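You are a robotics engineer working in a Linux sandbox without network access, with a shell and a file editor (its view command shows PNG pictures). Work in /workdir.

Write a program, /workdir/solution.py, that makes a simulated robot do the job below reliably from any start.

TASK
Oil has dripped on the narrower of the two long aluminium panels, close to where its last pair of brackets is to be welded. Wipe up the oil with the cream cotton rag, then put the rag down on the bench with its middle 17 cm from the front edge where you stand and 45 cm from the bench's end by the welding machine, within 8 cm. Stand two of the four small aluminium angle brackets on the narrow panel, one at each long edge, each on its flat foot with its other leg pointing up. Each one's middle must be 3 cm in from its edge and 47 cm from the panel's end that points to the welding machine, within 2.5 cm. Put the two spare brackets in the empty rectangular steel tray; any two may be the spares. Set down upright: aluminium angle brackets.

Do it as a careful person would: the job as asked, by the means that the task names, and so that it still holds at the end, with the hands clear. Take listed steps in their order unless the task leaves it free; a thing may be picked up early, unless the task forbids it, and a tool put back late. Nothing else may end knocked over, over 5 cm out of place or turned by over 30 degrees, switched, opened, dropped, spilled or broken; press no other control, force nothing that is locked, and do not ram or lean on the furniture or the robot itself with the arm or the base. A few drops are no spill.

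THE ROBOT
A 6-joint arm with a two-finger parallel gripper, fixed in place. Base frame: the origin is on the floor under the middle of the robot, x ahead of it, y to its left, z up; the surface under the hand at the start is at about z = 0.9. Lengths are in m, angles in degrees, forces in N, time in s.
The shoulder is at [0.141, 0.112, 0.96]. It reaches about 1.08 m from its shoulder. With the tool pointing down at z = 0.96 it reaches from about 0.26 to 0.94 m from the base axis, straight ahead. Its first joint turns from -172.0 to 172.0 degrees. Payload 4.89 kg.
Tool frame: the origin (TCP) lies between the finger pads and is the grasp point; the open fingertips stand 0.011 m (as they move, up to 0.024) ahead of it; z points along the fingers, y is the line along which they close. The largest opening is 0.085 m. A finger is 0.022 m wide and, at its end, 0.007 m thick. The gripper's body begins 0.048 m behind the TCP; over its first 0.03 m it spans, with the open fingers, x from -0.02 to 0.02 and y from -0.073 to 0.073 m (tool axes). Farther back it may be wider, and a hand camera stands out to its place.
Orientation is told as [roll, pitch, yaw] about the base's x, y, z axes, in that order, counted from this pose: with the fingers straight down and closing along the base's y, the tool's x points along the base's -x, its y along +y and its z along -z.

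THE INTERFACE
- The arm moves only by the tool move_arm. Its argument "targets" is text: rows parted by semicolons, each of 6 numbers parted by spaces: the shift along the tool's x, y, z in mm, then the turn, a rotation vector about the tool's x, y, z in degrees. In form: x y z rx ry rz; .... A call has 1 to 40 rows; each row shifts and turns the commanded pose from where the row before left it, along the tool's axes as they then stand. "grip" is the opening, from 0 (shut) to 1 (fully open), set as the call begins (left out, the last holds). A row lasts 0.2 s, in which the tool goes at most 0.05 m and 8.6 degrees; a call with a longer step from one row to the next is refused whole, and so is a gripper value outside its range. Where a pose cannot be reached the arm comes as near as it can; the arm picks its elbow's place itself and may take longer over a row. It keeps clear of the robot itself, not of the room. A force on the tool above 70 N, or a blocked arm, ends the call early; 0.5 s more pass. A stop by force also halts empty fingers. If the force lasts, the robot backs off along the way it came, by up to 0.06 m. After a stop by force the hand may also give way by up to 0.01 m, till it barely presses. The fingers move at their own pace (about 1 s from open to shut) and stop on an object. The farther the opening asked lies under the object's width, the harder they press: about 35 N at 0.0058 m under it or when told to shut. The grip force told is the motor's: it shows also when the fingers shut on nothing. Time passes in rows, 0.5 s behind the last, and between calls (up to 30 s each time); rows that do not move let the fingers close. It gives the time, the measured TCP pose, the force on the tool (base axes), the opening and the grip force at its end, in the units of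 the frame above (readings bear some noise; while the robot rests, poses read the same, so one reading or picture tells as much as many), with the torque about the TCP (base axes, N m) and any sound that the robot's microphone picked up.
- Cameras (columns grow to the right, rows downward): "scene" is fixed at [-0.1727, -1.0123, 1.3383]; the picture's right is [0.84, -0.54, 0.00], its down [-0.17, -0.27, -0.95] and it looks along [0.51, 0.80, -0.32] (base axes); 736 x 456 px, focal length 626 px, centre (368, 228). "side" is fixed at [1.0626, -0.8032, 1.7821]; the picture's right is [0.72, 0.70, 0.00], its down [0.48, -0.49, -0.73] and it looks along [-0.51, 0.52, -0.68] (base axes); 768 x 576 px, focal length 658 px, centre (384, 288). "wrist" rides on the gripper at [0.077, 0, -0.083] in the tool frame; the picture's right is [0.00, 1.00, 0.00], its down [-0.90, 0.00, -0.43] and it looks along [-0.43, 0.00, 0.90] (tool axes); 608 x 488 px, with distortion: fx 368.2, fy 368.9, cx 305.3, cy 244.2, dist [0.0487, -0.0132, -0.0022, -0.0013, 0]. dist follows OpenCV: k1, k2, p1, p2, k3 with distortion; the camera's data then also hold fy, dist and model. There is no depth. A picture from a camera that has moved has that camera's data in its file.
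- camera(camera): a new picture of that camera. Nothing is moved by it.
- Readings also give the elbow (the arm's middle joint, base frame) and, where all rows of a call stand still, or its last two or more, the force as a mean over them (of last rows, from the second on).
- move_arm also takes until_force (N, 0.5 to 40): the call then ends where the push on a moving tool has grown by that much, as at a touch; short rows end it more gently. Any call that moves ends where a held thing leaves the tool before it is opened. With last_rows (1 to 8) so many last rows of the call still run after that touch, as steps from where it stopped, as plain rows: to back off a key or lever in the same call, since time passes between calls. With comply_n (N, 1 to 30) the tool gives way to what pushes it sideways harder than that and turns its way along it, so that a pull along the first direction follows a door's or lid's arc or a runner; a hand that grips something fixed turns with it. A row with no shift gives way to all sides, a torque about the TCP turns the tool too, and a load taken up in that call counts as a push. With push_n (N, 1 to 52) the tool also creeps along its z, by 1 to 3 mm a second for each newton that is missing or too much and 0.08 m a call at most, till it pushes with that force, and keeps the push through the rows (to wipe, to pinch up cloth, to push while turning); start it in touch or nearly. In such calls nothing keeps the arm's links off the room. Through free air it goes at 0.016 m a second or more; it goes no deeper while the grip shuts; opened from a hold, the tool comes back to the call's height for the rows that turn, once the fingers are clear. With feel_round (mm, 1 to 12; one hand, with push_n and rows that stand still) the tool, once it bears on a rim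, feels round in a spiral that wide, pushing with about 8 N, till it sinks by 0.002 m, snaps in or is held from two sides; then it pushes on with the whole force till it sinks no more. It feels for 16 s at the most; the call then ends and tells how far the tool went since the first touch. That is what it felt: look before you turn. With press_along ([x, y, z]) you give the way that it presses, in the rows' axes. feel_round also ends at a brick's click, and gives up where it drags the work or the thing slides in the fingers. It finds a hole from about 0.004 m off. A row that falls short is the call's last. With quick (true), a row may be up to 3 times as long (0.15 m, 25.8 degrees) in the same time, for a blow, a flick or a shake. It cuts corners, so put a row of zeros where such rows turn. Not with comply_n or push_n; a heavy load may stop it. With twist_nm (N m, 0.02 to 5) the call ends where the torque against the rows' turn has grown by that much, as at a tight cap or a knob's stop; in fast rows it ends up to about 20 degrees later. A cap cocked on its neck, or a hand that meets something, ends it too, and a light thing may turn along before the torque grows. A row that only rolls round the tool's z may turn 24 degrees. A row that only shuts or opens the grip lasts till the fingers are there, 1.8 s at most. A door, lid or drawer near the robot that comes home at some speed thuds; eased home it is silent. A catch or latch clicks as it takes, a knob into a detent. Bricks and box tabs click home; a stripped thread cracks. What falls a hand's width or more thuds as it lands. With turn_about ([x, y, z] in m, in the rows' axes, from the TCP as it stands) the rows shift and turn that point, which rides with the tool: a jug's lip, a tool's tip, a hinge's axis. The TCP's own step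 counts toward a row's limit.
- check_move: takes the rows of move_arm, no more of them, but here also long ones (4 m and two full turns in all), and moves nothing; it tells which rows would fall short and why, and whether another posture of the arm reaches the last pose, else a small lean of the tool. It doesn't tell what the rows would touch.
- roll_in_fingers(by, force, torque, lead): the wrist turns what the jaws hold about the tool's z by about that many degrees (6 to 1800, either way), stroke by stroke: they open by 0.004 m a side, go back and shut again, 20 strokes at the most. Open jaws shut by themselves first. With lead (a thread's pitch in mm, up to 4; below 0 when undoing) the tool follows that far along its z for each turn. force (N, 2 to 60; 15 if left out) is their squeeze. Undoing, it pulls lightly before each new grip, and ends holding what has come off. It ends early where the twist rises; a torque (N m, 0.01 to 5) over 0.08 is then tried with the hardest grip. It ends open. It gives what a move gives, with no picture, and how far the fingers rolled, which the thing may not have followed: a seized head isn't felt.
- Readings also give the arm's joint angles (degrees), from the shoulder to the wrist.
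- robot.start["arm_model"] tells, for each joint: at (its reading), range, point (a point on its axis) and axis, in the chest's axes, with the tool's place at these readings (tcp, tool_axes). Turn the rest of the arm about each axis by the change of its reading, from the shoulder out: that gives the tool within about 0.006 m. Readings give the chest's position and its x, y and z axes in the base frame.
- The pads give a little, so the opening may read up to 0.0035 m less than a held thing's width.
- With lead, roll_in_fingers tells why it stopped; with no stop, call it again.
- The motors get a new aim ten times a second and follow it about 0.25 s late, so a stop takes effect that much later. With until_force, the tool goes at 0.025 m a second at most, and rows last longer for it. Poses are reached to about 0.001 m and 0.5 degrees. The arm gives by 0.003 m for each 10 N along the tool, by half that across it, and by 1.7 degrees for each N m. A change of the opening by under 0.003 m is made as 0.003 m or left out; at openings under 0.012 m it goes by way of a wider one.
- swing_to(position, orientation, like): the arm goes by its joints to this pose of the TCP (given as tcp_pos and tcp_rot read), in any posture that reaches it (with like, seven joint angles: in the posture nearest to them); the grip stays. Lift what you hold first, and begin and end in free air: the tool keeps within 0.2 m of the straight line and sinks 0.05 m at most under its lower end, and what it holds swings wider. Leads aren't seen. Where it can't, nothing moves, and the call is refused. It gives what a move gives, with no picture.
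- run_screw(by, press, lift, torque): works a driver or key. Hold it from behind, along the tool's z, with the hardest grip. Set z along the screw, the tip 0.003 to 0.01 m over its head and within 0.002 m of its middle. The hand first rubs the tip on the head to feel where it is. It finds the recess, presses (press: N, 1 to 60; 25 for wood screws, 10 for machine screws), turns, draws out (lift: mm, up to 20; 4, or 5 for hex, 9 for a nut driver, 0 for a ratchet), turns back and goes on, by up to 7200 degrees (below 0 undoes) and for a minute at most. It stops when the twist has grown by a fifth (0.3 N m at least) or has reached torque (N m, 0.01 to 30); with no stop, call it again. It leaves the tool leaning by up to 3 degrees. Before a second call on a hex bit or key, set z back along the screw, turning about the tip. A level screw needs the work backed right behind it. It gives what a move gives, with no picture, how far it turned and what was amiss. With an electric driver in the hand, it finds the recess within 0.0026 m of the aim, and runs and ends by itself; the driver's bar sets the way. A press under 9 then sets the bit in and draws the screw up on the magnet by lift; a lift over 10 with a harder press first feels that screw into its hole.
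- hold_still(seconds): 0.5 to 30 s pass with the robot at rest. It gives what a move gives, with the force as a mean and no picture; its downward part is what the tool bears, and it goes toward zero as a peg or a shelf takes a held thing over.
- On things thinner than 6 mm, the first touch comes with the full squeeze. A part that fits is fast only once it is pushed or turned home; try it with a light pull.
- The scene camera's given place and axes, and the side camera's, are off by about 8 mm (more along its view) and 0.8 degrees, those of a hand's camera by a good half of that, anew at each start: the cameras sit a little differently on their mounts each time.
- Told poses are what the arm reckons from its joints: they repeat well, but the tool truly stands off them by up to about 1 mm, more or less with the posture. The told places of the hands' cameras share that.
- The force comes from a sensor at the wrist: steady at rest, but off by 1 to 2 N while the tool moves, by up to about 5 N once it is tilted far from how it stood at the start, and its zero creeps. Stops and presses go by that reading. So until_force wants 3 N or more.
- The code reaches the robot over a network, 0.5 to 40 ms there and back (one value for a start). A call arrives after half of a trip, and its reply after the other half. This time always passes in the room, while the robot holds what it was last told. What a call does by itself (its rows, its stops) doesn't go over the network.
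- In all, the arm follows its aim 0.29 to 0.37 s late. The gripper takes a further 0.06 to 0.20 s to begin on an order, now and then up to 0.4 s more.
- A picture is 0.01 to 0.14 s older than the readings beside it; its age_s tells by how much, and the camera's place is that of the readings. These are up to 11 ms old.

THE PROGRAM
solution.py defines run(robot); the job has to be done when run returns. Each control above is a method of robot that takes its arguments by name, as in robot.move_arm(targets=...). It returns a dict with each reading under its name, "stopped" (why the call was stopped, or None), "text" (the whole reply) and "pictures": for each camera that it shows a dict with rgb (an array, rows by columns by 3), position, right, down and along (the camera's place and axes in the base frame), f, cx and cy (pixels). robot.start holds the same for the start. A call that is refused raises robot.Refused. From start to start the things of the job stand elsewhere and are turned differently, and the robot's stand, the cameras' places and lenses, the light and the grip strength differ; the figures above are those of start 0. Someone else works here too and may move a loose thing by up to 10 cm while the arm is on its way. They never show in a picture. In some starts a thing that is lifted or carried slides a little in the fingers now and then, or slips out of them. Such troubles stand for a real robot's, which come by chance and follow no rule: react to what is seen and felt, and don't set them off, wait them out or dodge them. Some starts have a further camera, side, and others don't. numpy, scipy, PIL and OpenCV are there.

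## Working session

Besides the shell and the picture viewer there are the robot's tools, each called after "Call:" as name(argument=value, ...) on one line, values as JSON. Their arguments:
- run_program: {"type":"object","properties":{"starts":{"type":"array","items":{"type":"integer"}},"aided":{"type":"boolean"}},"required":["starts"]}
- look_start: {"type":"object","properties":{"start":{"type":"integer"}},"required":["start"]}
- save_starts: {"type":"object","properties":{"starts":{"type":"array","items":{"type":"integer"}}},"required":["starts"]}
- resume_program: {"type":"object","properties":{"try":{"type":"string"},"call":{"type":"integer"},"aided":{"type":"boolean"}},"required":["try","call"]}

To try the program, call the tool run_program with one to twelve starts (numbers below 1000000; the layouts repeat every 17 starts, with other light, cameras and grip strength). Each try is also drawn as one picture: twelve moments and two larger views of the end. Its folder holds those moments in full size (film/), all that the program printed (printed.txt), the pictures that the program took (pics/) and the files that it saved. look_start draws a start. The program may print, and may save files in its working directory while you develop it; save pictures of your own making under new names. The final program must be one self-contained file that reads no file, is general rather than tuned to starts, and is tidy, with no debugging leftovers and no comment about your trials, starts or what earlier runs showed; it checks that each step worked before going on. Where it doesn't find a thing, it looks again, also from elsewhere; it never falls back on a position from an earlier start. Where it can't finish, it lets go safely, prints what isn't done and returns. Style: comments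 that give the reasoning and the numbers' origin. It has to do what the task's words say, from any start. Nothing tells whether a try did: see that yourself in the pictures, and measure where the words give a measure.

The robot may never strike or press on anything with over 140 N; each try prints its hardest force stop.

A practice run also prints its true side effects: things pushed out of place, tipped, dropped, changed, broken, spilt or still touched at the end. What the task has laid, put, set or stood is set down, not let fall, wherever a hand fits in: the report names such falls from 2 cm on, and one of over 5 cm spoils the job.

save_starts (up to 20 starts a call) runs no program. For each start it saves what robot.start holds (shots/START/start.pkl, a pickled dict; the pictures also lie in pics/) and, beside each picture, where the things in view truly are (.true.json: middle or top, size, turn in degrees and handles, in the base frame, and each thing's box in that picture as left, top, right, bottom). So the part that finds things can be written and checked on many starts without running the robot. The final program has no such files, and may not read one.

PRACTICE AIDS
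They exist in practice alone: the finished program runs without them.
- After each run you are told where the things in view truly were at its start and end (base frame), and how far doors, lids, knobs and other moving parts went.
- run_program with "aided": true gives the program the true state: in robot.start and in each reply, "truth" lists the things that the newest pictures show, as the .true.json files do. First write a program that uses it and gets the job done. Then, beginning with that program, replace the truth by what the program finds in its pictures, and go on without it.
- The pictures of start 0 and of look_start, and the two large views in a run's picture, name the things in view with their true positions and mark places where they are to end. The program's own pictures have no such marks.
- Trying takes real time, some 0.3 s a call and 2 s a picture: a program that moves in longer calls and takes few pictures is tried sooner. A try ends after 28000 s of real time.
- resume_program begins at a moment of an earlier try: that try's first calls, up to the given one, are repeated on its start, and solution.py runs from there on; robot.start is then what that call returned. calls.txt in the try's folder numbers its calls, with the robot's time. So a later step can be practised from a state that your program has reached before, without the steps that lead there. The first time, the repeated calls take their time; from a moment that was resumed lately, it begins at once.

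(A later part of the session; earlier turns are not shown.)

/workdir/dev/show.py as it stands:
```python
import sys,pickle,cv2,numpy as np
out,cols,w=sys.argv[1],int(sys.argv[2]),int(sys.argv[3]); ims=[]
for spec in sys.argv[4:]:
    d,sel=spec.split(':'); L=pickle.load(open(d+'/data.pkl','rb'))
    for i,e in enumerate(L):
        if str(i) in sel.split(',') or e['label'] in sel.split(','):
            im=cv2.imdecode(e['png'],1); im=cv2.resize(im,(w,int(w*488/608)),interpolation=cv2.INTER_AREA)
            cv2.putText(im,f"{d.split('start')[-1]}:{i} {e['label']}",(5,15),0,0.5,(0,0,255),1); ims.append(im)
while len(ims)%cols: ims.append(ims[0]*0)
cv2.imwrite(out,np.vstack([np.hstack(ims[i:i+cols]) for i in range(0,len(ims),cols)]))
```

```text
MOVE {'grip': 0} 1 real 3.7 | time: 80.1 ; tcp_pos: [0.3264, -0.0729, 0.9343] ; tcp_rot: [-0.2, 0.3, 42.1] ; contact_force: [-0.9, 0.9, 2.7] ; mean force: [-0.65, 0.6, 1.95] ; ft_torque: [0.02, -0.01, 0.01] ; finger_gap: 0.0056 ; grip_force: 35.7
MOVE {} 2 real 2.4 | time: 81.1 ; tcp_pos: [0.3254, -0.0722, 0.9785] ; tcp_rot: [-0.2, -0.2, 42.1] ; contact_force: [-0.4, -0.4, -0.5] ; ft_torque: [0.06, -0.05, -0.01] ; finger_gap: 0.0056 ; grip_force: 35.9
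PIC wrist real 1.8
MOVE {} 19 real 8.9 | time: 85.5 ; tcp_pos: [0.7268, 0.1397, 0.9789] ; tcp_rot: [0.2, 0.1, 6.7] ; contact_force: [-0.3, 0.6, 0.6] ; ft_torque: [-0.09, -0.04, 0.01] ; finger_gap: 0.0056 ; grip_force: 35.7
PIC wrist real 3.0
MOVE {'until_force': 3} 2 real 4.6 | time: 88.1 ; tcp_pos: [0.7264, 0.1406, 0.9382] ; tcp_rot: [0.2, 0.1, 6.7] ; contact_force: [0.4, -0.7, 1.7] ; ft_torque: [0.1, 0.04, 0.0] ; finger_gap: 0.0056 ; grip_force: 35.5 ; stopped in row 2: the force on the tool changed by as much as was asked; the commanded pose now lies on the row's line, as far along as the tool got
MOVE {'grip': 0.3} 1 real 2.2 | time: 89.3 ; tcp_pos: [0.7264, 0.1406, 0.9382] ; tcp_rot: [0.2, 0.1, 6.7] ; contact_force: [0.3, -0.5, 1.3] ; mean force: [0.23, -0.49, 1.33] ; ft_torque: [0.06, 0.04, 0.02] ; finger_gap: 0.026 ; grip_force: 0.0
MOVE {} 2 real 1.3 | time: 90.3 ; tcp_pos: [0.7243, 0.1429, 0.9905] ; tcp_rot: [-0.3, 0.0, 7.2] ; contact_force: [-0.3, -0.6, 0.1] ; ft_torque: [0.07, -0.05, -0.01] ; finger_gap: 0.026 ; grip_force: 0.1
PIC wrist real 1.8
pitch 15
MOVE {} 3 real 1.7 | time: 91.5 ; tcp_pos: [0.7742, 0.1631, 1.0528] ; tcp_rot: [0.0, 14.9, 13.0] ; contact_force: [-0.6, 0.2, 0.7] ; ft_torque: [-0.04, -0.09, 0.0] ; finger_gap: 0.026 ; grip_force: 0.0
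PIC wrist real 2.4

start 10: the program ran to its end; ended at 81 s after 82 calls; force stops 0; side effects: none; picture: runs/007_start10/film.png
truly, at the start (base frame, m): cotton rag middle [0.341, -0.412, 0.901], its own corners [[0.257, -0.277, 0.901], [0.206, -0.49, 0.901], [0.42, -0.542, 0.901], [0.47, -0.33, 0.901]], 100% lying open; front strip on the welding bench top [0.375, -0.332, 0.9], turned -135.0 degrees; aluminium bracket middle [0.681, -0.113, 0.913], turned -135.0 degrees; narrow aluminium panel middle [1.529, 0.409, 0.913], turned -135.0 degrees; aluminium bracket middle [0.584, -0.217, 0.913], turned -155.0 degrees; aluminium bracket middle [0.563, -0.037, 0.913], turned -161.0 degrees; steel tray top [0.771, 0.102, 0.903], turned -133.0 degrees; aluminium bracket middle [0.466, -0.081, 0.913], turned -158.0 degrees; scouring pad middle [0.382, -0.707, 0.905], turned -50.0 degrees
truly, at the end (base frame, m): cotton rag middle [0.341, -0.412, 0.901], its own corners [[0.257, -0.277, 0.901], [0.206, -0.49, 0.901], [0.42, -0.542, 0.901], [0.47, -0.33, 0.901]], 100% lying open; front strip on the welding bench top [0.375, -0.332, 0.9], turned -135.0 degrees; aluminium bracket middle [0.706, -0.113, 0.913], turned -150.0 degrees; narrow aluminium panel middle [1.529, 0.409, 0.913], turned -135.0 degrees; aluminium bracket middle [0.769, -0.289, 0.938], turned -135.0 degrees; aluminium bracket middle [0.77, 0.102, 0.917], turned 137.0 degrees; steel tray top [0.771, 0.102, 0.903], turned -133.0 degrees; aluminium bracket middle [0.73, 0.058, 0.917], turned 137.0 degrees; steel tray middle [0.771, 0.102, 0.915], turned -133.0 degrees
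 -0.06, -0.01] ; finger_gap: 0.0259 ; grip_force: 0.1
PIC wrist real 2.1
MOVE {'grip': 0.42} 9 real 3.0 | time: 66.2 ; tcp_pos: [0.4706, -0.0913, 1.0396] ; tcp_rot: [-0.2, -0.1, 22.0] ; contact_force: [-0.1, 0.1, -0.1] ; ft_torque: [0.02, 0.01, 0.0] ; finger_gap: 0.0358 ; grip_force: 0.1
PIC wrist real 2.5
MOVE {} 2 real 1.3 | time: 67.3 ; tcp_pos: [0.4701, -0.0908, 0.9748] ; tcp_rot: [-0.2, 0.1, 22.0] ; contact_force: [0.0, -0.1, 0.4] ; ft_torque: [0.01, 0.0, -0.01] ; finger_gap: 0.0358 ; grip_force: 0.0
PIC wrist real 1.8
MOVE {} 2 real 2.0 | time: 68.5 ; tcp_pos: [0.4696, -0.0906, 0.9333] ; tcp_rot: [0.3, 0.0, 22.0] ; contact_force: [0.2, 0.5, 0.2] ; ft_torque: [-0.04, 0.04, 0.0] ; finger_gap: 0.0358 ; grip_force: 0.0
MOVE {'grip': 0} 1 real 2.7 | time: 69.9 ; tcp_pos: [0.4696, -0.0903, 0.9339] ; tcp_rot: [0.4, 0.0, 22.0] ; contact_force: [0.3, 0.8, 1.9] ; mean force: [0.05, 0.45, 0.98] ; ft_torque: [0.02, 0.1, 0.0] ; finger_gap: 0.0058 ; grip_force: 20.6
MOVE {} 2 real 3.2 | time: 71.0 ; tcp_pos: [0.4699, -0.0909, 0.9798] ; tcp_rot: [-0.3, 0.0, 22.0] ; contact_force: [-0.2, -0.1, -0.5] ; ft_torque: [0.02, -0.02, 0.02] ; finger_gap: 0.0058 ; grip_force: 21.0
PIC wrist real 2.1
MOVE {} 12 real 7.5 | time: 74.1 ; tcp_pos: [0.723, 0.0515, 0.9797] ; tcp_rot: [0.2, 0.0, -42.8] ; contact_force: [-0.7, 0.5, 0.0] ; ft_torque: [-0.04, -0.06, 0.01] ; finger_gap: 0.0058 ; grip_force: 21.6
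PIC wrist real 3.5
MOVE {'until_force': 3} 2 real 6.5 | time: 76.8 ; tcp_pos: [0.7235, 0.0497, 0.9384] ; tcp_rot: [0.3, 0.0, -42.9] ; contact_force: [0.0, -0.1, 0.8] ; ft_torque: [-0.01, -0.04, -0.01] ; finger_gap: 0.0058 ; grip_force: 21.0 ; stopped in row 2: the force on the tool changed by as much as was asked; the commanded pose now lies on the row's line, as far along as the tool got
MOVE {'grip': 0.3} 1 real 2.1 | time: 78.0 ; tcp_pos: [0.7236, 0.0498, 0.9384] ; tcp_rot: [-0.1, 0.3, -42.9] ; contact_force: [-0.1, 0.6, 0.2] ; mean force: [-0.03, 0.19, 0.26] ; ft_torque: [-0.09, 0.0, 0.01] ; finger_gap: 0.0259 ; grip_force: 0.1
MOVE {} 2 real 1.3 | time: 79.0 ; tcp_pos: [0.722, 0.0509, 0.9906] ; tcp_rot: [0.1, -0.4, -42.9] ; contact_force: [-0.2, -0.1, -0.4] ; ft_torque: [0.03, -0.02, -0.01] ; finger_gap: 0.0259 ; grip_force: 0.1
PIC wrist real 2.2
pitch 15
MOVE {} 7 real 3.0 | time: 81.1 ; tcp_pos: [0.7808, 0.0621, 1.0524] ; tcp_rot: [0.1, 15.1, 4.9] ; contact_force: [-0.4, -0.5, -0.4] ; ft_torque: [0.08, 0.0, -0.02] ; finger_gap: 0.0259 ; grip_force: 0.0
PIC wrist real 3.1

start 11: the program ran to its end; ended at 91 s after 88 calls; force stops 0; side effects: none; picture: runs/007_start11/film.png
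truly, at the start (base frame, m): cotton rag middle [0.27, -0.412, 0.901], its own corners [[0.186, -0.277, 0.901], [0.135, -0.49, 0.901], [0.349, -0.542, 0.901], [0.4, -0.33, 0.901]], 100% lying open; front strip on the welding bench top [0.304, -0.332, 0.9], turned -135.0 degrees; aluminium bracket middle [0.692, -0.116, 0.913], turned -135.0 degrees; narrow aluminium panel middle [1.458, 0.409, 0.913], turned -135.0 degrees; aluminium bracket middle [0.559, -0.143, 0.913], turned -155.0 degrees; aluminium bracket middle [0.539, -0.057, 0.913], turned -110.0 degrees; steel tray top [0.67, 0.044, 0.903], turned 48.0 degrees; aluminium bracket middle [0.428, -0.127, 0.913], turned -167.0 degrees; scriber middle [0.719, -0.623, 0.929], turned -65.0 degrees
truly, at the end (base frame, m): cotton rag middle [0.27, -0.412, 0.901], its own corners [[0.186, -0.277, 0.901], [0.135, -0.49, 0.901], [0.349, -0.542, 0.901], [0.4, -0.33, 0.901]], 100% lying open; front strip on the welding bench top [0.304, -0.332, 0.9], turned -135.0 degrees; aluminium bracket middle [0.762, -0.353, 0.938], turned -135.0 degrees; narrow aluminium panel middle [1.458, 0.409, 0.913], turned -135.0 degrees; aluminium bracket middle [0.697, -0.289, 0.938], turned -135.0 degrees; aluminium bracket middle [0.669, 0.043, 0.917], turned 138.0 degrees; steel tray top [0.67, 0.044, 0.903], turned 48.0 degrees; aluminium bracket middle [0.629, -0.002, 0.917], turned 138.0 degrees; steel tray middle [0.67, 0.044, 0.915], turned 48.0 degrees
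0.03, 0.02] ; finger_gap: 0.026 ; grip_force: 0.1
PIC wrist real 1.6
MOVE {'grip': 0.42} 8 real 3.2 | time: 76.3 ; tcp_pos: [0.4303, -0.138, 1.0392] ; tcp_rot: [0.1, -0.1, 13.1] ; contact_force: [0.0, 0.3, 0.0] ; ft_torque: [-0.03, 0.05, -0.01] ; finger_gap: 0.0359 ; grip_force: 0.1
PIC wrist real 2.2
MOVE {} 2 real 1.3 | time: 77.5 ; tcp_pos: [0.4309, -0.1373, 0.9757] ; tcp_rot: [0.0, 0.3, 13.2] ; contact_force: [0.5, 0.0, 0.5] ; ft_torque: [-0.01, 0.08, -0.01] ; finger_gap: 0.0359 ; grip_force: 0.1
PIC wrist real 1.3
MOVE {} 2 real 1.5 | time: 78.6 ; tcp_pos: [0.4306, -0.1372, 0.9328] ; tcp_rot: [-0.2, -0.1, 12.7] ; contact_force: [0.5, 0.0, -0.2] ; ft_torque: [0.01, 0.07, -0.01] ; finger_gap: 0.0359 ; grip_force: 0.1
MOVE {'grip': 0} 1 real 2.5 | time: 80.3 ; tcp_pos: [0.4307, -0.1372, 0.9332] ; tcp_rot: [-0.1, -0.1, 12.7] ; contact_force: [0.0, 0.7, 2.3] ; mean force: [0.23, 0.41, 1.4] ; ft_torque: [0.08, 0.04, -0.01] ; finger_gap: 0.0057 ; grip_force: 36.9
MOVE {} 2 real 1.9 | time: 81.4 ; tcp_pos: [0.4302, -0.1369, 0.9788] ; tcp_rot: [-0.1, -0.1, 13.2] ; contact_force: [0.4, 0.1, -0.7] ; ft_torque: [-0.01, 0.07, -0.02] ; finger_gap: 0.0057 ; grip_force: 36.8
PIC wrist real 1.8
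MOVE {} 10 real 5.2 | time: 84.1 ; tcp_pos: [0.6227, -0.009, 0.9804] ; tcp_rot: [-0.2, 0.1, -42.0] ; contact_force: [0.1, -0.3, -0.5] ; ft_torque: [0.03, 0.01, -0.01] ; finger_gap: 0.0057 ; grip_force: 36.9
PIC wrist real 1.3
MOVE {'until_force': 3} 2 real 4.8 | time: 86.8 ; tcp_pos: [0.6229, -0.0089, 0.9371] ; tcp_rot: [0.5, -0.1, -41.9] ; contact_force: [0.4, 0.0, 0.8] ; ft_torque: [-0.04, 0.02, 0.0] ; finger_gap: 0.0057 ; grip_force: 37.0 ; stopped in row 2: the force on the tool changed by as much as was asked; the commanded pose now lies on the row's line, as far along as the tool got
MOVE {'grip': 0.3} 1 real 2.9 | time: 88.1 ; tcp_pos: [0.6229, -0.0089, 0.9371] ; tcp_rot: [0.5, -0.1, -41.9] ; contact_force: [0.2, 0.4, 0.0] ; mean force: [0.11, 0.32, 0.27] ; ft_torque: [-0.06, 0.02, 0.0] ; finger_gap: 0.026 ; grip_force: 0.1
MOVE {} 2 real 1.6 | time: 89.2 ; tcp_pos: [0.623, -0.0076, 0.9902] ; tcp_rot: [-0.2, 0.2, -42.0] ; contact_force: [0.2, -0.3, -0.6] ; ft_torque: [0.06, 0.05, -0.01] ; finger_gap: 0.026 ; grip_force: 0.1
PIC wrist real 1.4
pitch 15
MOVE {} 6 real 2.5 | time: 91.2 ; tcp_pos: [0.6807, -0.0011, 1.0525] ; tcp_rot: [-0.1, 14.7, -0.2] ; contact_force: [-0.1, 0.0, -0.4] ; ft_torque: [-0.01, 0.01, 0.0] ; finger_gap: 0.026 ; grip_force: 0.1
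PIC wrist real 1.2

start 12: the program ran to its end; ended at 91 s after 88 calls; force stops 0; side effects: none; picture: runs/007_start12/film.png
truly, at the start (base frame, m): cotton rag middle [0.306, -0.306, 0.901], its own corners [[0.221, -0.171, 0.901], [0.171, -0.384, 0.901], [0.384, -0.436, 0.901], [0.435, -0.224, 0.901]], 100% lying open; front strip on the welding bench top [0.339, -0.226, 0.9], turned -135.0 degrees; aluminium bracket middle [0.706, 0.014, 0.913], turned -135.0 degrees; narrow aluminium panel middle [1.494, 0.514, 0.913], turned -135.0 degrees; aluminium bracket middle [0.534, -0.086, 0.913], turned -155.0 degrees; aluminium bracket middle [0.518, 0.004, 0.913], turned -75.0 degrees; steel tray top [0.805, 0.172, 0.903], turned 169.0 degrees; aluminium bracket middle [0.431, -0.058, 0.913], turned 177.0 degrees; steel tray middle [0.805, 0.172, 0.915], turned 169.0 degrees
truly, at the end (base frame, m): cotton rag middle [0.306, -0.306, 0.901], its own corners [[0.221, -0.171, 0.901], [0.171, -0.384, 0.901], [0.384, -0.436, 0.901], [0.435, -0.224, 0.901]], 100% lying open; front strip on the welding bench top [0.339, -0.226, 0.9], turned -135.0 degrees; aluminium bracket middle [0.799, -0.246, 0.938], turned -135.0 degrees; narrow aluminium panel middle [1.494, 0.514, 0.913], turned -135.0 degrees; aluminium bracket middle [0.733, -0.182, 0.938], turned -135.0 degrees; aluminium bracket middle [0.803, 0.175, 0.917], turned 79.0 degrees; steel tray top [0.805, 0.172, 0.903], turned 169.0 degrees; aluminium bracket middle [0.747, 0.184, 0.917], turned -101.0 degrees; steel tray middle [0.805, 0.172, 0.915], turned 169.0 degrees
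0.17, -0.02] ; finger_gap: 0.026 ; grip_force: 0.0
PIC wrist real 2.7
MOVE {'grip': 0.42} 11 real 3.9 | time: 74.9 ; tcp_pos: [0.4304, -0.068, 1.0401] ; tcp_rot: [0.3, -0.1, -3.0] ; contact_force: [-0.1, -0.9, -0.3] ; ft_torque: [0.14, 0.01, -0.01] ; finger_gap: 0.036 ; grip_force: 0.2
PIC wrist real 1.6
MOVE {} 2 real 1.7 | time: 76.0 ; tcp_pos: [0.4304, -0.0689, 0.9752] ; tcp_rot: [-0.1, 0.0, -3.0] ; contact_force: [0.2, -0.3, 0.3] ; ft_torque: [0.04, 0.02, 0.0] ; finger_gap: 0.036 ; grip_force: 0.0
PIC wrist real 1.6
MOVE {} 2 real 1.3 | time: 77.1 ; tcp_pos: [0.43, -0.0681, 0.9333] ; tcp_rot: [-0.2, -0.1, -3.0] ; contact_force: [0.1, -0.7, 0.6] ; ft_torque: [0.11, 0.01, 0.02] ; finger_gap: 0.036 ; grip_force: 0.1
MOVE {'grip': 0} 1 real 3.1 | time: 78.6 ; tcp_pos: [0.4308, -0.0689, 0.934] ; tcp_rot: [-0.1, -0.1, -3.0] ; contact_force: [0.0, -0.3, 2.5] ; mean force: [-0.02, -0.51, 1.45] ; ft_torque: [0.19, -0.02, 0.0] ; finger_gap: 0.0056 ; grip_force: 20.3
MOVE {} 2 real 2.1 | time: 79.6 ; tcp_pos: [0.4299, -0.0684, 0.9789] ; tcp_rot: [-0.2, -0.1, -3.0] ; contact_force: [-0.3, -0.5, -0.8] ; ft_torque: [0.08, -0.04, -0.01] ; finger_gap: 0.0056 ; grip_force: 19.5
PIC wrist real 1.4
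MOVE {} 17 real 7.3 | time: 83.7 ; tcp_pos: [0.7573, 0.1816, 0.9791] ; tcp_rot: [0.5, 0.2, 78.8] ; contact_force: [-1.1, -0.8, -1.3] ; ft_torque: [0.11, -0.17, 0.0] ; finger_gap: 0.0056 ; grip_force: 19.9
PIC wrist real 2.4
MOVE {'until_force': 3} 2 real 4.6 | time: 86.4 ; tcp_pos: [0.7571, 0.1815, 0.938] ; tcp_rot: [0.1, -0.1, 78.9] ; contact_force: [-0.7, -1.5, 0.7] ; ft_torque: [0.2, -0.1, 0.02] ; finger_gap: 0.0056 ; grip_force: 19.9 ; stopped in row 2: the force on the tool changed by as much as was asked; the commanded pose now lies on the row's line, as far along as the tool got
MOVE {'grip': 0.3} 1 real 2.1 | time: 87.6 ; tcp_pos: [0.7571, 0.1815, 0.938] ; tcp_rot: [0.1, -0.1, 78.9] ; contact_force: [-0.9, -1.4, -0.2] ; mean force: [-0.82, -1.37, -0.16] ; ft_torque: [0.21, -0.13, 0.01] ; finger_gap: 0.026 ; grip_force: 0.1
MOVE {} 2 real 1.6 | time: 88.7 ; tcp_pos: [0.7555, 0.1816, 0.9895] ; tcp_rot: [-0.1, -0.1, 79.3] ; contact_force: [0.0, -0.5, -0.7] ; ft_torque: [0.08, 0.0, 0.0] ; finger_gap: 0.026 ; grip_force: 0.0
PIC wrist real 1.4
pitch 10
MOVE {} 9 real 2.9 | time: 91.2 ; tcp_pos: [0.7822, 0.1927, 1.0576] ; tcp_rot: [-0.1, 10.0, 14.7] ; contact_force: [-0.6, -0.5, -0.4] ; ft_torque: [0.07, -0.08, -0.01] ; finger_gap: 0.026 ; grip_force: 0.0
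PIC wrist real 1.6

start 13: the program ran to its end; ended at 83 s after 84 calls; force stops 0; side effects: bracket tipped; picture: runs/007_start13/film.png
truly, at the start (base frame, m): cotton rag middle [0.306, -0.306, 0.901], its own corners [[0.221, -0.171, 0.901], [0.171, -0.384, 0.901], [0.384, -0.436, 0.901], [0.435, -0.224, 0.901]], 100% lying open; front strip on the welding bench top [0.339, -0.226, 0.9], turned -135.0 degrees; aluminium bracket middle [0.636, -0.004, 0.913], turned -135.0 degrees; narrow aluminium panel middle [1.494, 0.515, 0.913], turned -135.0 degrees; aluminium bracket middle [0.531, -0.083, 0.913], turned -155.0 degrees; aluminium bracket middle [0.478, 0.08, 0.913], turned -76.0 degrees; steel tray top [0.791, 0.096, 0.903], turned 20.0 degrees; aluminium bracket middle [0.472, -0.117, 0.913], turned 148.0 degrees; steel tray middle [0.791, 0.096, 0.915], turned 20.0 degrees
truly, at the end (base frame, m): cotton rag middle [0.306, -0.306, 0.901], its own corners [[0.221, -0.171, 0.901], [0.171, -0.384, 0.901], [0.384, -0.436, 0.901], [0.435, -0.224, 0.901]], 100% lying open; front strip on the welding bench top [0.339, -0.226, 0.9], turned -135.0 degrees; aluminium bracket middle [0.799, -0.247, 0.938], turned -135.0 degrees; narrow aluminium panel middle [1.494, 0.515, 0.913], turned -135.0 degrees; aluminium bracket middle [0.734, -0.183, 0.938], turned -135.0 degrees; aluminium bracket middle [0.511, 0.093, 0.911], turned -94.0 degrees; steel tray top [0.791, 0.096, 0.903], turned 20.0 degrees; aluminium bracket middle [0.733, 0.075, 0.917], turned 110.0 degrees; steel tray middle [0.791, 0.096, 0.915], turned 20.0 degrees
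, -0.04, 0.02] ; finger_gap: 0.036 ; grip_force: 0.0
PIC wrist real 2.2
MOVE {'grip': 0.42} 6 real 3.2 | time: 66.8 ; tcp_pos: [0.4664, -0.1262, 1.0401] ; tcp_rot: [0.3, 0.1, -31.9] ; contact_force: [0.0, 0.7, -0.2] ; ft_torque: [-0.12, -0.01, 0.01] ; finger_gap: 0.036 ; grip_force: 0.0
PIC wrist real 1.7
MOVE {} 2 real 1.9 | time: 68.0 ; tcp_pos: [0.466, -0.1258, 0.9752] ; tcp_rot: [-0.3, 0.3, -31.9] ; contact_force: [-0.1, -0.3, 0.0] ; ft_torque: [0.04, 0.0, 0.01] ; finger_gap: 0.036 ; grip_force: 0.0
PIC wrist real 1.7
MOVE {} 2 real 2.3 | time: 69.1 ; tcp_pos: [0.4669, -0.1266, 0.9331] ; tcp_rot: [-0.1, -0.6, -32.2] ; contact_force: [0.4, -0.1, 0.5] ; ft_torque: [-0.01, 0.08, 0.02] ; finger_gap: 0.036 ; grip_force: 0.1
MOVE {'grip': 0} 1 real 3.8 | time: 70.7 ; tcp_pos: [0.467, -0.1264, 0.9336] ; tcp_rot: [0.1, -0.6, -32.2] ; contact_force: [0.6, 0.6, 2.4] ; mean force: [0.42, 0.31, 1.39] ; ft_torque: [0.02, 0.01, 0.02] ; finger_gap: 0.0056 ; grip_force: 23.2
MOVE {} 2 real 2.6 | time: 71.8 ; tcp_pos: [0.4664, -0.1257, 0.9792] ; tcp_rot: [-0.3, 0.0, -32.2] ; contact_force: [0.2, 0.2, -0.5] ; ft_torque: [-0.04, 0.06, -0.01] ; finger_gap: 0.0056 ; grip_force: 23.0
PIC wrist real 2.1
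MOVE {} 14 real 8.1 | time: 75.3 ; tcp_pos: [0.7244, 0.0726, 0.9799] ; tcp_rot: [-0.3, 0.5, -69.8] ; contact_force: [-0.7, -0.3, -0.5] ; ft_torque: [0.02, -0.11, 0.0] ; finger_gap: 0.0056 ; grip_force: 22.6
PIC wrist real 5.9
MOVE {'until_force': 3} 2 real 5.7 | time: 78.1 ; tcp_pos: [0.7247, 0.0713, 0.9383] ; tcp_rot: [0.0, -0.1, -69.8] ; contact_force: [0.5, 0.3, 0.3] ; ft_torque: [-0.06, 0.01, 0.02] ; finger_gap: 0.0056 ; grip_force: 23.3 ; stopped in row 2: the force on the tool changed by as much as was asked; the commanded pose now lies on the row's line, as far along as the tool got
MOVE {'grip': 0.3} 1 real 2.4 | time: 79.4 ; tcp_pos: [0.7246, 0.0713, 0.9383] ; tcp_rot: [-0.1, 0.0, -69.8] ; contact_force: [0.4, 0.4, -0.4] ; mean force: [0.24, 0.25, -0.05] ; ft_torque: [-0.05, 0.06, 0.01] ; finger_gap: 0.026 ; grip_force: 0.1
MOVE {} 2 real 1.7 | time: 80.5 ; tcp_pos: [0.7251, 0.072, 0.9897] ; tcp_rot: [0.4, 0.1, -70.3] ; contact_force: [-0.3, 0.5, -0.4] ; ft_torque: [-0.06, -0.01, 0.01] ; finger_gap: 0.026 ; grip_force: 0.1
PIC wrist real 3.0
pitch 15
MOVE {} 10 real 4.6 | time: 83.2 ; tcp_pos: [0.7844, 0.0819, 1.0534] ; tcp_rot: [-0.2, 15.0, 6.4] ; contact_force: [0.4, -0.4, -1.3] ; ft_torque: [0.03, 0.1, 0.0] ; finger_gap: 0.026 ; grip_force: 0.1
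PIC wrist real 2.1

start 14: the program ran to its end; ended at 91 s after 84 calls; force stops 0; side effects: bracket tipped; picture: runs/007_start14/film.png
truly, at the start (base frame, m): cotton rag middle [0.341, -0.412, 0.901], its own corners [[0.257, -0.277, 0.901], [0.206, -0.49, 0.901], [0.42, -0.542, 0.901], [0.47, -0.33, 0.901]], 100% lying open; front strip on the welding bench top [0.375, -0.332, 0.9], turned -135.0 degrees; aluminium bracket middle [0.694, -0.09, 0.913], turned -135.0 degrees; narrow aluminium panel middle [1.529, 0.409, 0.913], turned -135.0 degrees; aluminium bracket middle [0.541, -0.134, 0.913], turned -155.0 degrees; aluminium bracket middle [0.585, -0.037, 0.913], turned -6.0 degrees; steel tray top [0.836, 0.094, 0.903], turned 177.0 degrees; aluminium bracket middle [0.427, -0.176, 0.913], turned 29.0 degrees
truly, at the end (base frame, m): cotton rag middle [0.341, -0.412, 0.901], its own corners [[0.257, -0.277, 0.901], [0.206, -0.49, 0.901], [0.42, -0.542, 0.901], [0.47, -0.33, 0.901]], 100% lying open; front strip on the welding bench top [0.375, -0.332, 0.9], turned -135.0 degrees; aluminium bracket middle [0.779, -0.171, 0.911], turned -129.0 degrees; narrow aluminium panel middle [1.529, 0.409, 0.913], turned -135.0 degrees; aluminium bracket middle [0.77, -0.288, 0.938], turned -134.0 degrees; aluminium bracket middle [0.835, 0.094, 0.917], turned 87.0 degrees; steel tray top [0.836, 0.094, 0.903], turned 177.0 degrees; aluminium bracket middle [0.775, 0.097, 0.917], turned 87.0 degrees; steel tray middle [0.836, 0.094, 0.915], turned 177.0 degrees
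que: [0.0, 0.13, -0.01] ; finger_gap: 0.026 ; grip_force: 0.1
PIC wrist real 3.3
MOVE {'grip': 0.42} 12 real 5.3 | time: 73.7 ; tcp_pos: [0.4224, -0.1668, 1.0375] ; tcp_rot: [0.3, -0.4, 28.9] ; contact_force: [0.8, 0.0, -0.1] ; ft_torque: [0.01, 0.13, 0.0] ; finger_gap: 0.0359 ; grip_force: 0.1
PIC wrist real 1.8
MOVE {} 2 real 2.3 | time: 74.8 ; tcp_pos: [0.4214, -0.1669, 0.9758] ; tcp_rot: [-0.1, 0.1, 29.4] ; contact_force: [0.3, -0.1, -0.1] ; ft_torque: [0.02, 0.03, 0.02] ; finger_gap: 0.0359 ; grip_force: 0.1
PIC wrist real 2.7
MOVE {} 2 real 1.7 | time: 75.9 ; tcp_pos: [0.4225, -0.1671, 0.933] ; tcp_rot: [-0.1, 0.1, 28.9] ; contact_force: [0.8, -0.1, 0.3] ; ft_torque: [0.01, 0.13, 0.02] ; finger_gap: 0.0359 ; grip_force: 0.0
MOVE {'grip': 0} 1 real 5.9 | time: 77.4 ; tcp_pos: [0.4225, -0.1672, 0.9338] ; tcp_rot: [-0.3, 0.1, 28.9] ; contact_force: [1.5, -1.3, 2.1] ; mean force: [1.17, -0.7, 1.34] ; ft_torque: [0.03, 0.16, 0.01] ; finger_gap: 0.0057 ; grip_force: 22.7
MOVE {} 2 real 2.3 | time: 78.4 ; tcp_pos: [0.422, -0.1667, 0.9789] ; tcp_rot: [0.4, -0.1, 28.9] ; contact_force: [0.1, 0.2, -0.5] ; ft_torque: [-0.01, 0.01, -0.01] ; finger_gap: 0.0057 ; grip_force: 23.2
PIC wrist real 2.2
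MOVE {} 18 real 10.9 | time: 82.7 ; tcp_pos: [0.7659, 0.0976, 0.9792] ; tcp_rot: [0.1, 0.4, 86.9] ; contact_force: [0.6, -0.7, -0.3] ; ft_torque: [0.12, 0.07, 0.0] ; finger_gap: 0.0057 ; grip_force: 22.9
PIC wrist real 2.9
MOVE {'until_force': 3} 2 real 5.5 | time: 85.5 ; tcp_pos: [0.7657, 0.0978, 0.9344] ; tcp_rot: [-0.3, -0.2, 86.8] ; contact_force: [1.0, 0.4, 0.5] ; ft_torque: [-0.05, 0.13, 0.01] ; finger_gap: 0.0057 ; grip_force: 22.8 ; stopped in row 2: the force on the tool changed by as much as was asked; the commanded pose now lies on the row's line, as far along as the tool got
MOVE {'grip': 0.3} 1 real 2.4 | time: 86.8 ; tcp_pos: [0.7658, 0.0978, 0.9344] ; tcp_rot: [-0.3, -0.2, 86.8] ; contact_force: [0.8, 0.4, 0.3] ; mean force: [0.9, 0.42, 0.26] ; ft_torque: [-0.04, 0.1, 0.0] ; finger_gap: 0.026 ; grip_force: 0.0
MOVE {} 2 real 1.6 | time: 87.9 ; tcp_pos: [0.7648, 0.0974, 0.9899] ; tcp_rot: [0.1, -0.1, 87.3] ; contact_force: [0.6, -0.5, -0.1] ; ft_torque: [0.07, 0.08, -0.02] ; finger_gap: 0.026 ; grip_force: 0.1
PIC wrist real 2.3
pitch 10
MOVE {} 11 real 3.8 | time: 90.8 ; tcp_pos: [0.8139, 0.1026, 1.0573] ; tcp_rot: [-0.1, 10.0, 7.8] ; contact_force: [0.6, 0.1, -0.6] ; ft_torque: [-0.03, 0.1, -0.02] ; finger_gap: 0.026 ; grip_force: 0.1
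PIC wrist real 1.5

start 15: the program ran to its end; ended at 89 s after 88 calls; force stops 0; side effects: bracket tipped; picture: runs/007_start15/film.png
truly, at the start (base frame, m): cotton rag middle [0.306, -0.377, 0.901], its own corners [[0.221, -0.242, 0.901], [0.171, -0.454, 0.901], [0.384, -0.506, 0.901], [0.435, -0.294, 0.901]], 100% lying open; front strip on the welding bench top [0.339, -0.297, 0.9], turned -135.0 degrees; aluminium bracket middle [0.69, -0.118, 0.913], turned -135.0 degrees; narrow aluminium panel middle [1.494, 0.444, 0.913], turned -135.0 degrees; aluminium bracket middle [0.515, -0.196, 0.913], turned -155.0 degrees; aluminium bracket middle [0.499, -0.102, 0.913], turned -106.0 degrees; steel tray top [0.782, 0.14, 0.903], turned 6.0 degrees; aluminium bracket middle [0.419, -0.072, 0.913], turned 81.0 degrees; steel tray middle [0.782, 0.14, 0.915], turned 6.0 degrees
truly, at the end (base frame, m): cotton rag middle [0.306, -0.377, 0.901], its own corners [[0.221, -0.242, 0.901], [0.171, -0.454, 0.901], [0.384, -0.506, 0.901], [0.435, -0.294, 0.901]], 100% lying open; front strip on the welding bench top [0.339, -0.297, 0.9], turned -135.0 degrees; aluminium bracket middle [0.798, -0.318, 0.938], turned -135.0 degrees; narrow aluminium panel middle [1.494, 0.444, 0.913], turned -135.0 degrees; aluminium bracket middle [0.734, -0.253, 0.938], turned -135.0 degrees; aluminium bracket middle [0.783, 0.14, 0.917], turned -84.0 degrees; steel tray top [0.782, 0.14, 0.903], turned 6.0 degrees; aluminium bracket middle [0.584, 0.068, 0.903], turned -7.0 degrees; steel tray middle [0.782, 0.14, 0.915], turned 6.0 degrees
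 [0.8, -0.2, 0.0] ; ft_torque: [0.03, 0.12, 0.02] ; finger_gap: 0.0359 ; grip_force: 0.1
PIC wrist real 1.5
MOVE {} 2 real 1.4 | time: 80.0 ; tcp_pos: [0.4093, -0.0703, 0.9329] ; tcp_rot: [0.1, -0.2, -98.7] ; contact_force: [0.4, -0.4, 0.0] ; ft_torque: [0.08, 0.07, 0.03] ; finger_gap: 0.0359 ; grip_force: 0.1
MOVE {'grip': 0} 1 real 3.1 | time: 81.6 ; tcp_pos: [0.4094, -0.0702, 0.9335] ; tcp_rot: [0.2, -0.2, -98.7] ; contact_force: [1.4, -0.7, 2.3] ; mean force: [0.9, -0.35, 0.95] ; ft_torque: [0.08, 0.02, 0.0] ; finger_gap: 0.0055 ; grip_force: 36.4
MOVE {} 2 real 1.8 | time: 82.6 ; tcp_pos: [0.4081, -0.0705, 0.9789] ; tcp_rot: [-0.1, 0.0, -99.2] ; contact_force: [0.4, -0.2, -0.8] ; ft_torque: [0.03, 0.07, 0.0] ; finger_gap: 0.0055 ; grip_force: 36.0
PIC wrist real 1.5
MOVE {} 21 real 5.7 | time: 85.6 ; tcp_pos: [0.5798, 0.038, 0.9806] ; tcp_rot: [-0.4, 0.1, 173.7] ; contact_force: [-0.1, -0.4, -0.8] ; ft_torque: [0.05, -0.02, 0.0] ; finger_gap: 0.0055 ; grip_force: 36.6 ; out of reach, approached as far as the arm can: row 12 (row 12: joint 6 at its end (1 is at the shoulder); short by 0.017 m and 7.0 degrees)
PIC wrist real 2.4
MOVE {'until_force': 3} 10 real 1.5 | time: 86.4 ; tcp_pos: [0.5805, 0.0374, 0.9805] ; tcp_rot: [-0.4, 0.1, 173.7] ; contact_force: [0.0, -0.1, -0.8] ; ft_torque: [0.01, 0.01, 0.01] ; finger_gap: 0.0055 ; grip_force: 36.1 ; out of reach, approached as far as the arm can: row 1 (row 1: joint 6 at its end (1 is at the shoulder); short by 0.018 m and 8.0 degrees)
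MOVE {'grip': 0.3} 1 real 2.3 | time: 87.6 ; tcp_pos: [0.5805, 0.0374, 0.9805] ; tcp_rot: [-0.4, 0.1, 173.7] ; contact_force: [-0.5, -0.5, -0.3] ; mean force: [-0.22, -0.2, -0.45] ; ft_torque: [0.08, -0.06, 0.01] ; finger_gap: 0.026 ; grip_force: 0.1
MOVE {} 10 real 1.1 | time: 88.4 ; tcp_pos: [0.5816, 0.0368, 0.9804] ; tcp_rot: [-0.4, 0.1, 173.7] ; contact_force: [-0.2, -0.2, -0.2] ; ft_torque: [0.02, -0.01, 0.0] ; finger_gap: 0.026 ; grip_force: 0.0 ; out of reach, approached as far as the arm can: row 1 (row 1: joint 6 at its end (1 is at the shoulder); short by 0.018 m and 8.0 degrees)
PIC wrist real 1.3
pitch 15
MOVE {} 21 real 1.4 | time: 89.2 ; tcp_pos: [0.5818, 0.0352, 0.9806] ; tcp_rot: [-0.9, 0.3, 173.2] ; contact_force: [0.0, -0.3, 0.1] ; ft_torque: [0.04, 0.02, 0.0] ; finger_gap: 0.026 ; grip_force: 0.1 ; out of reach, approached as far as the arm can: row 1 (row 1: joint 6 at its end (1 is at the shoulder); short by 0.011 m and 8.0 degrees)
PIC wrist real 1.4
```

```bash
cd /workdir; grep -h -E "left the tool|MOVED" runs/00[67]_start*/printed.txt | sed -E 's/contact_force.*finger_gap/gap/' | cut -c1-200; python3 - <<'E'
import pickle,glob
for d in sorted(glob.glob('runs/00[67]_start*')):
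    L=pickle.load(open(d+'/data.pkl','rb'))
    for i,e in enumerate(L):
        if e['label']=='slip' or (d.endswith('t15') and i==len(L)-1):
            print(d,i,e['p'].round(3),[(t['centre'],t['yaw'],t['tilt'],t['foot_top_z']) for t in e['truth'] if 'bracket' in t['name'] and abs(t['centre'][0]-e['p'][0])+abs(t['centre'][1]-e['p'][1])<0.09])
E
python3 dev/show.py pics/a.jpg 4 456 runs/007_start2:slip runs/007_start3:slip runs/007_start13:slip runs/007_start14:slip runs/007_start10:slip runs/007_start15:35,placed runs/007_start14:check
```

```text
MOVE {} 2 real 2.5 | time: 69.6 ; tcp_pos: [0.6054, -0.074, 0.9797] ; tcp_rot: [-0.1, 0.2, 43.2] ; gap: 0.0 ; grip_force: 26.5 ; stopped in row 2: the held thing left the tool; the commanded pose is n
MOVE {} 2 real 2.0 | time: 31.3 ; tcp_pos: [0.6882, -0.12, 0.9797] ; tcp_rot: [0.1, -0.1, 45.0] ; gap: 0.0 ; grip_force: 18.3 ; stopped in row 2: the held thing left the tool; the commanded pose is no
MOVE {} 13 real 1.4 | time: 63.7 ; tcp_pos: [0.4982, 0.0829, 0.9799] ; tcp_rot: [0.1, 0.0, -75.7] ; gap: 0.0 ; grip_force: 20.2 ; stopped in row 1: the held thing left the tool; the commanded pose is 
MOVE {} 12 real 3.1 | time: 35.3 ; tcp_pos: [0.7703, -0.2268, 0.9791] ; tcp_rot: [0.1, 0.0, 45.2] ; gap: 0.0 ; grip_force: 20.2 ; stopped in row 7: the held thing left the tool; the commanded pose is 
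MOVE {} 11 real 2.9 | time: 31.6 ; tcp_pos: [0.7533, -0.2073, 0.9799] ; tcp_rot: [0.2, 0.1, 45.2] ; gap: 0.0 ; grip_force: 32.3 ; stopped in row 6: the held thing left the tool; the commanded pose is 
MOVE {} 8 real 3.2 | time: 41.7 ; tcp_pos: [0.7399, -0.2607, 0.9809] ; tcp_rot: [0.1, 0.2, 44.5] ; gap: 0.0 ; grip_force: 35.1 ; stopped in row 8: the held thing left the tool; the commanded pose is n
MOVE {} 9 real 1.3 | time: 50.7 ; tcp_pos: [0.6169, -0.0165, 0.9793] ; tcp_rot: [0.2, 0.2, 47.3] ; gap: 0.0 ; grip_force: 35.1 ; stopped in row 1: the held thing left the tool; the commanded pose is n
MOVE {} 16 real 4.9 | time: 87.0 ; tcp_pos: [0.5958, -0.0134, 0.9801] ; tcp_rot: [0.2, 0.3, -1.9] ; gap: 0.0 ; grip_force: 34.4 ; stopped in row 9: the held thing left the tool; the commanded pose is 
MOVE {} 15 real 2.1 | time: 88.7 ; tcp_pos: [0.4104, -0.1875, 0.9791] ; tcp_rot: [0.1, 0.0, -20.7] ; gap: 0.0 ; grip_force: 25.8 ; stopped in row 1: the held thing left the tool; the commanded pose is
runs/006_start8 27 [ 0.605 -0.074  1.04 ] [([0.611, -0.091, 0.911], -71.0, 82, [0.897, 0.925])]
runs/007_start10 15 [ 0.688 -0.12   1.039] [([0.706, -0.113, 0.913], -150.0, 0, [0.9, 0.927])]
runs/007_start13 28 [0.498 0.083 1.04 ] [([0.511, 0.093, 0.911], -94.0, 82, [0.897, 0.925])]
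runs/007_start14 16 [ 0.77  -0.227  1.04 ] [([0.779, -0.171, 0.911], -129.0, 82, [0.897, 0.925])]
runs/007_start15 35 [0.582 0.035 0.981] [([0.584, 0.068, 0.903], -7.0, 130, [0.885, 0.921])]
runs/007_start2 16 [ 0.753 -0.207  1.04 ] [([0.74, -0.137, 0.913], -115.0, 0, [0.9, 0.927])]
runs/007_start2 21 [ 0.74  -0.261  1.041] [([0.692, -0.221, 0.913], -150.0, 0, [0.9, 0.927])]
runs/007_start2 26 [ 0.617 -0.016  1.04 ] [([0.606, 0.006, 0.911], 53.0, 82, [0.897, 0.925])]
runs/007_start3 34 [ 0.595 -0.014  1.04 ] [([0.535, -0.029, 0.911], -6.0, 82, [0.897, 0.925])]
runs/007_start7 34 [ 0.41  -0.187  1.039] [([0.412, -0.206, 0.913], -34.0, 0, [0.9, 0.927])]
```

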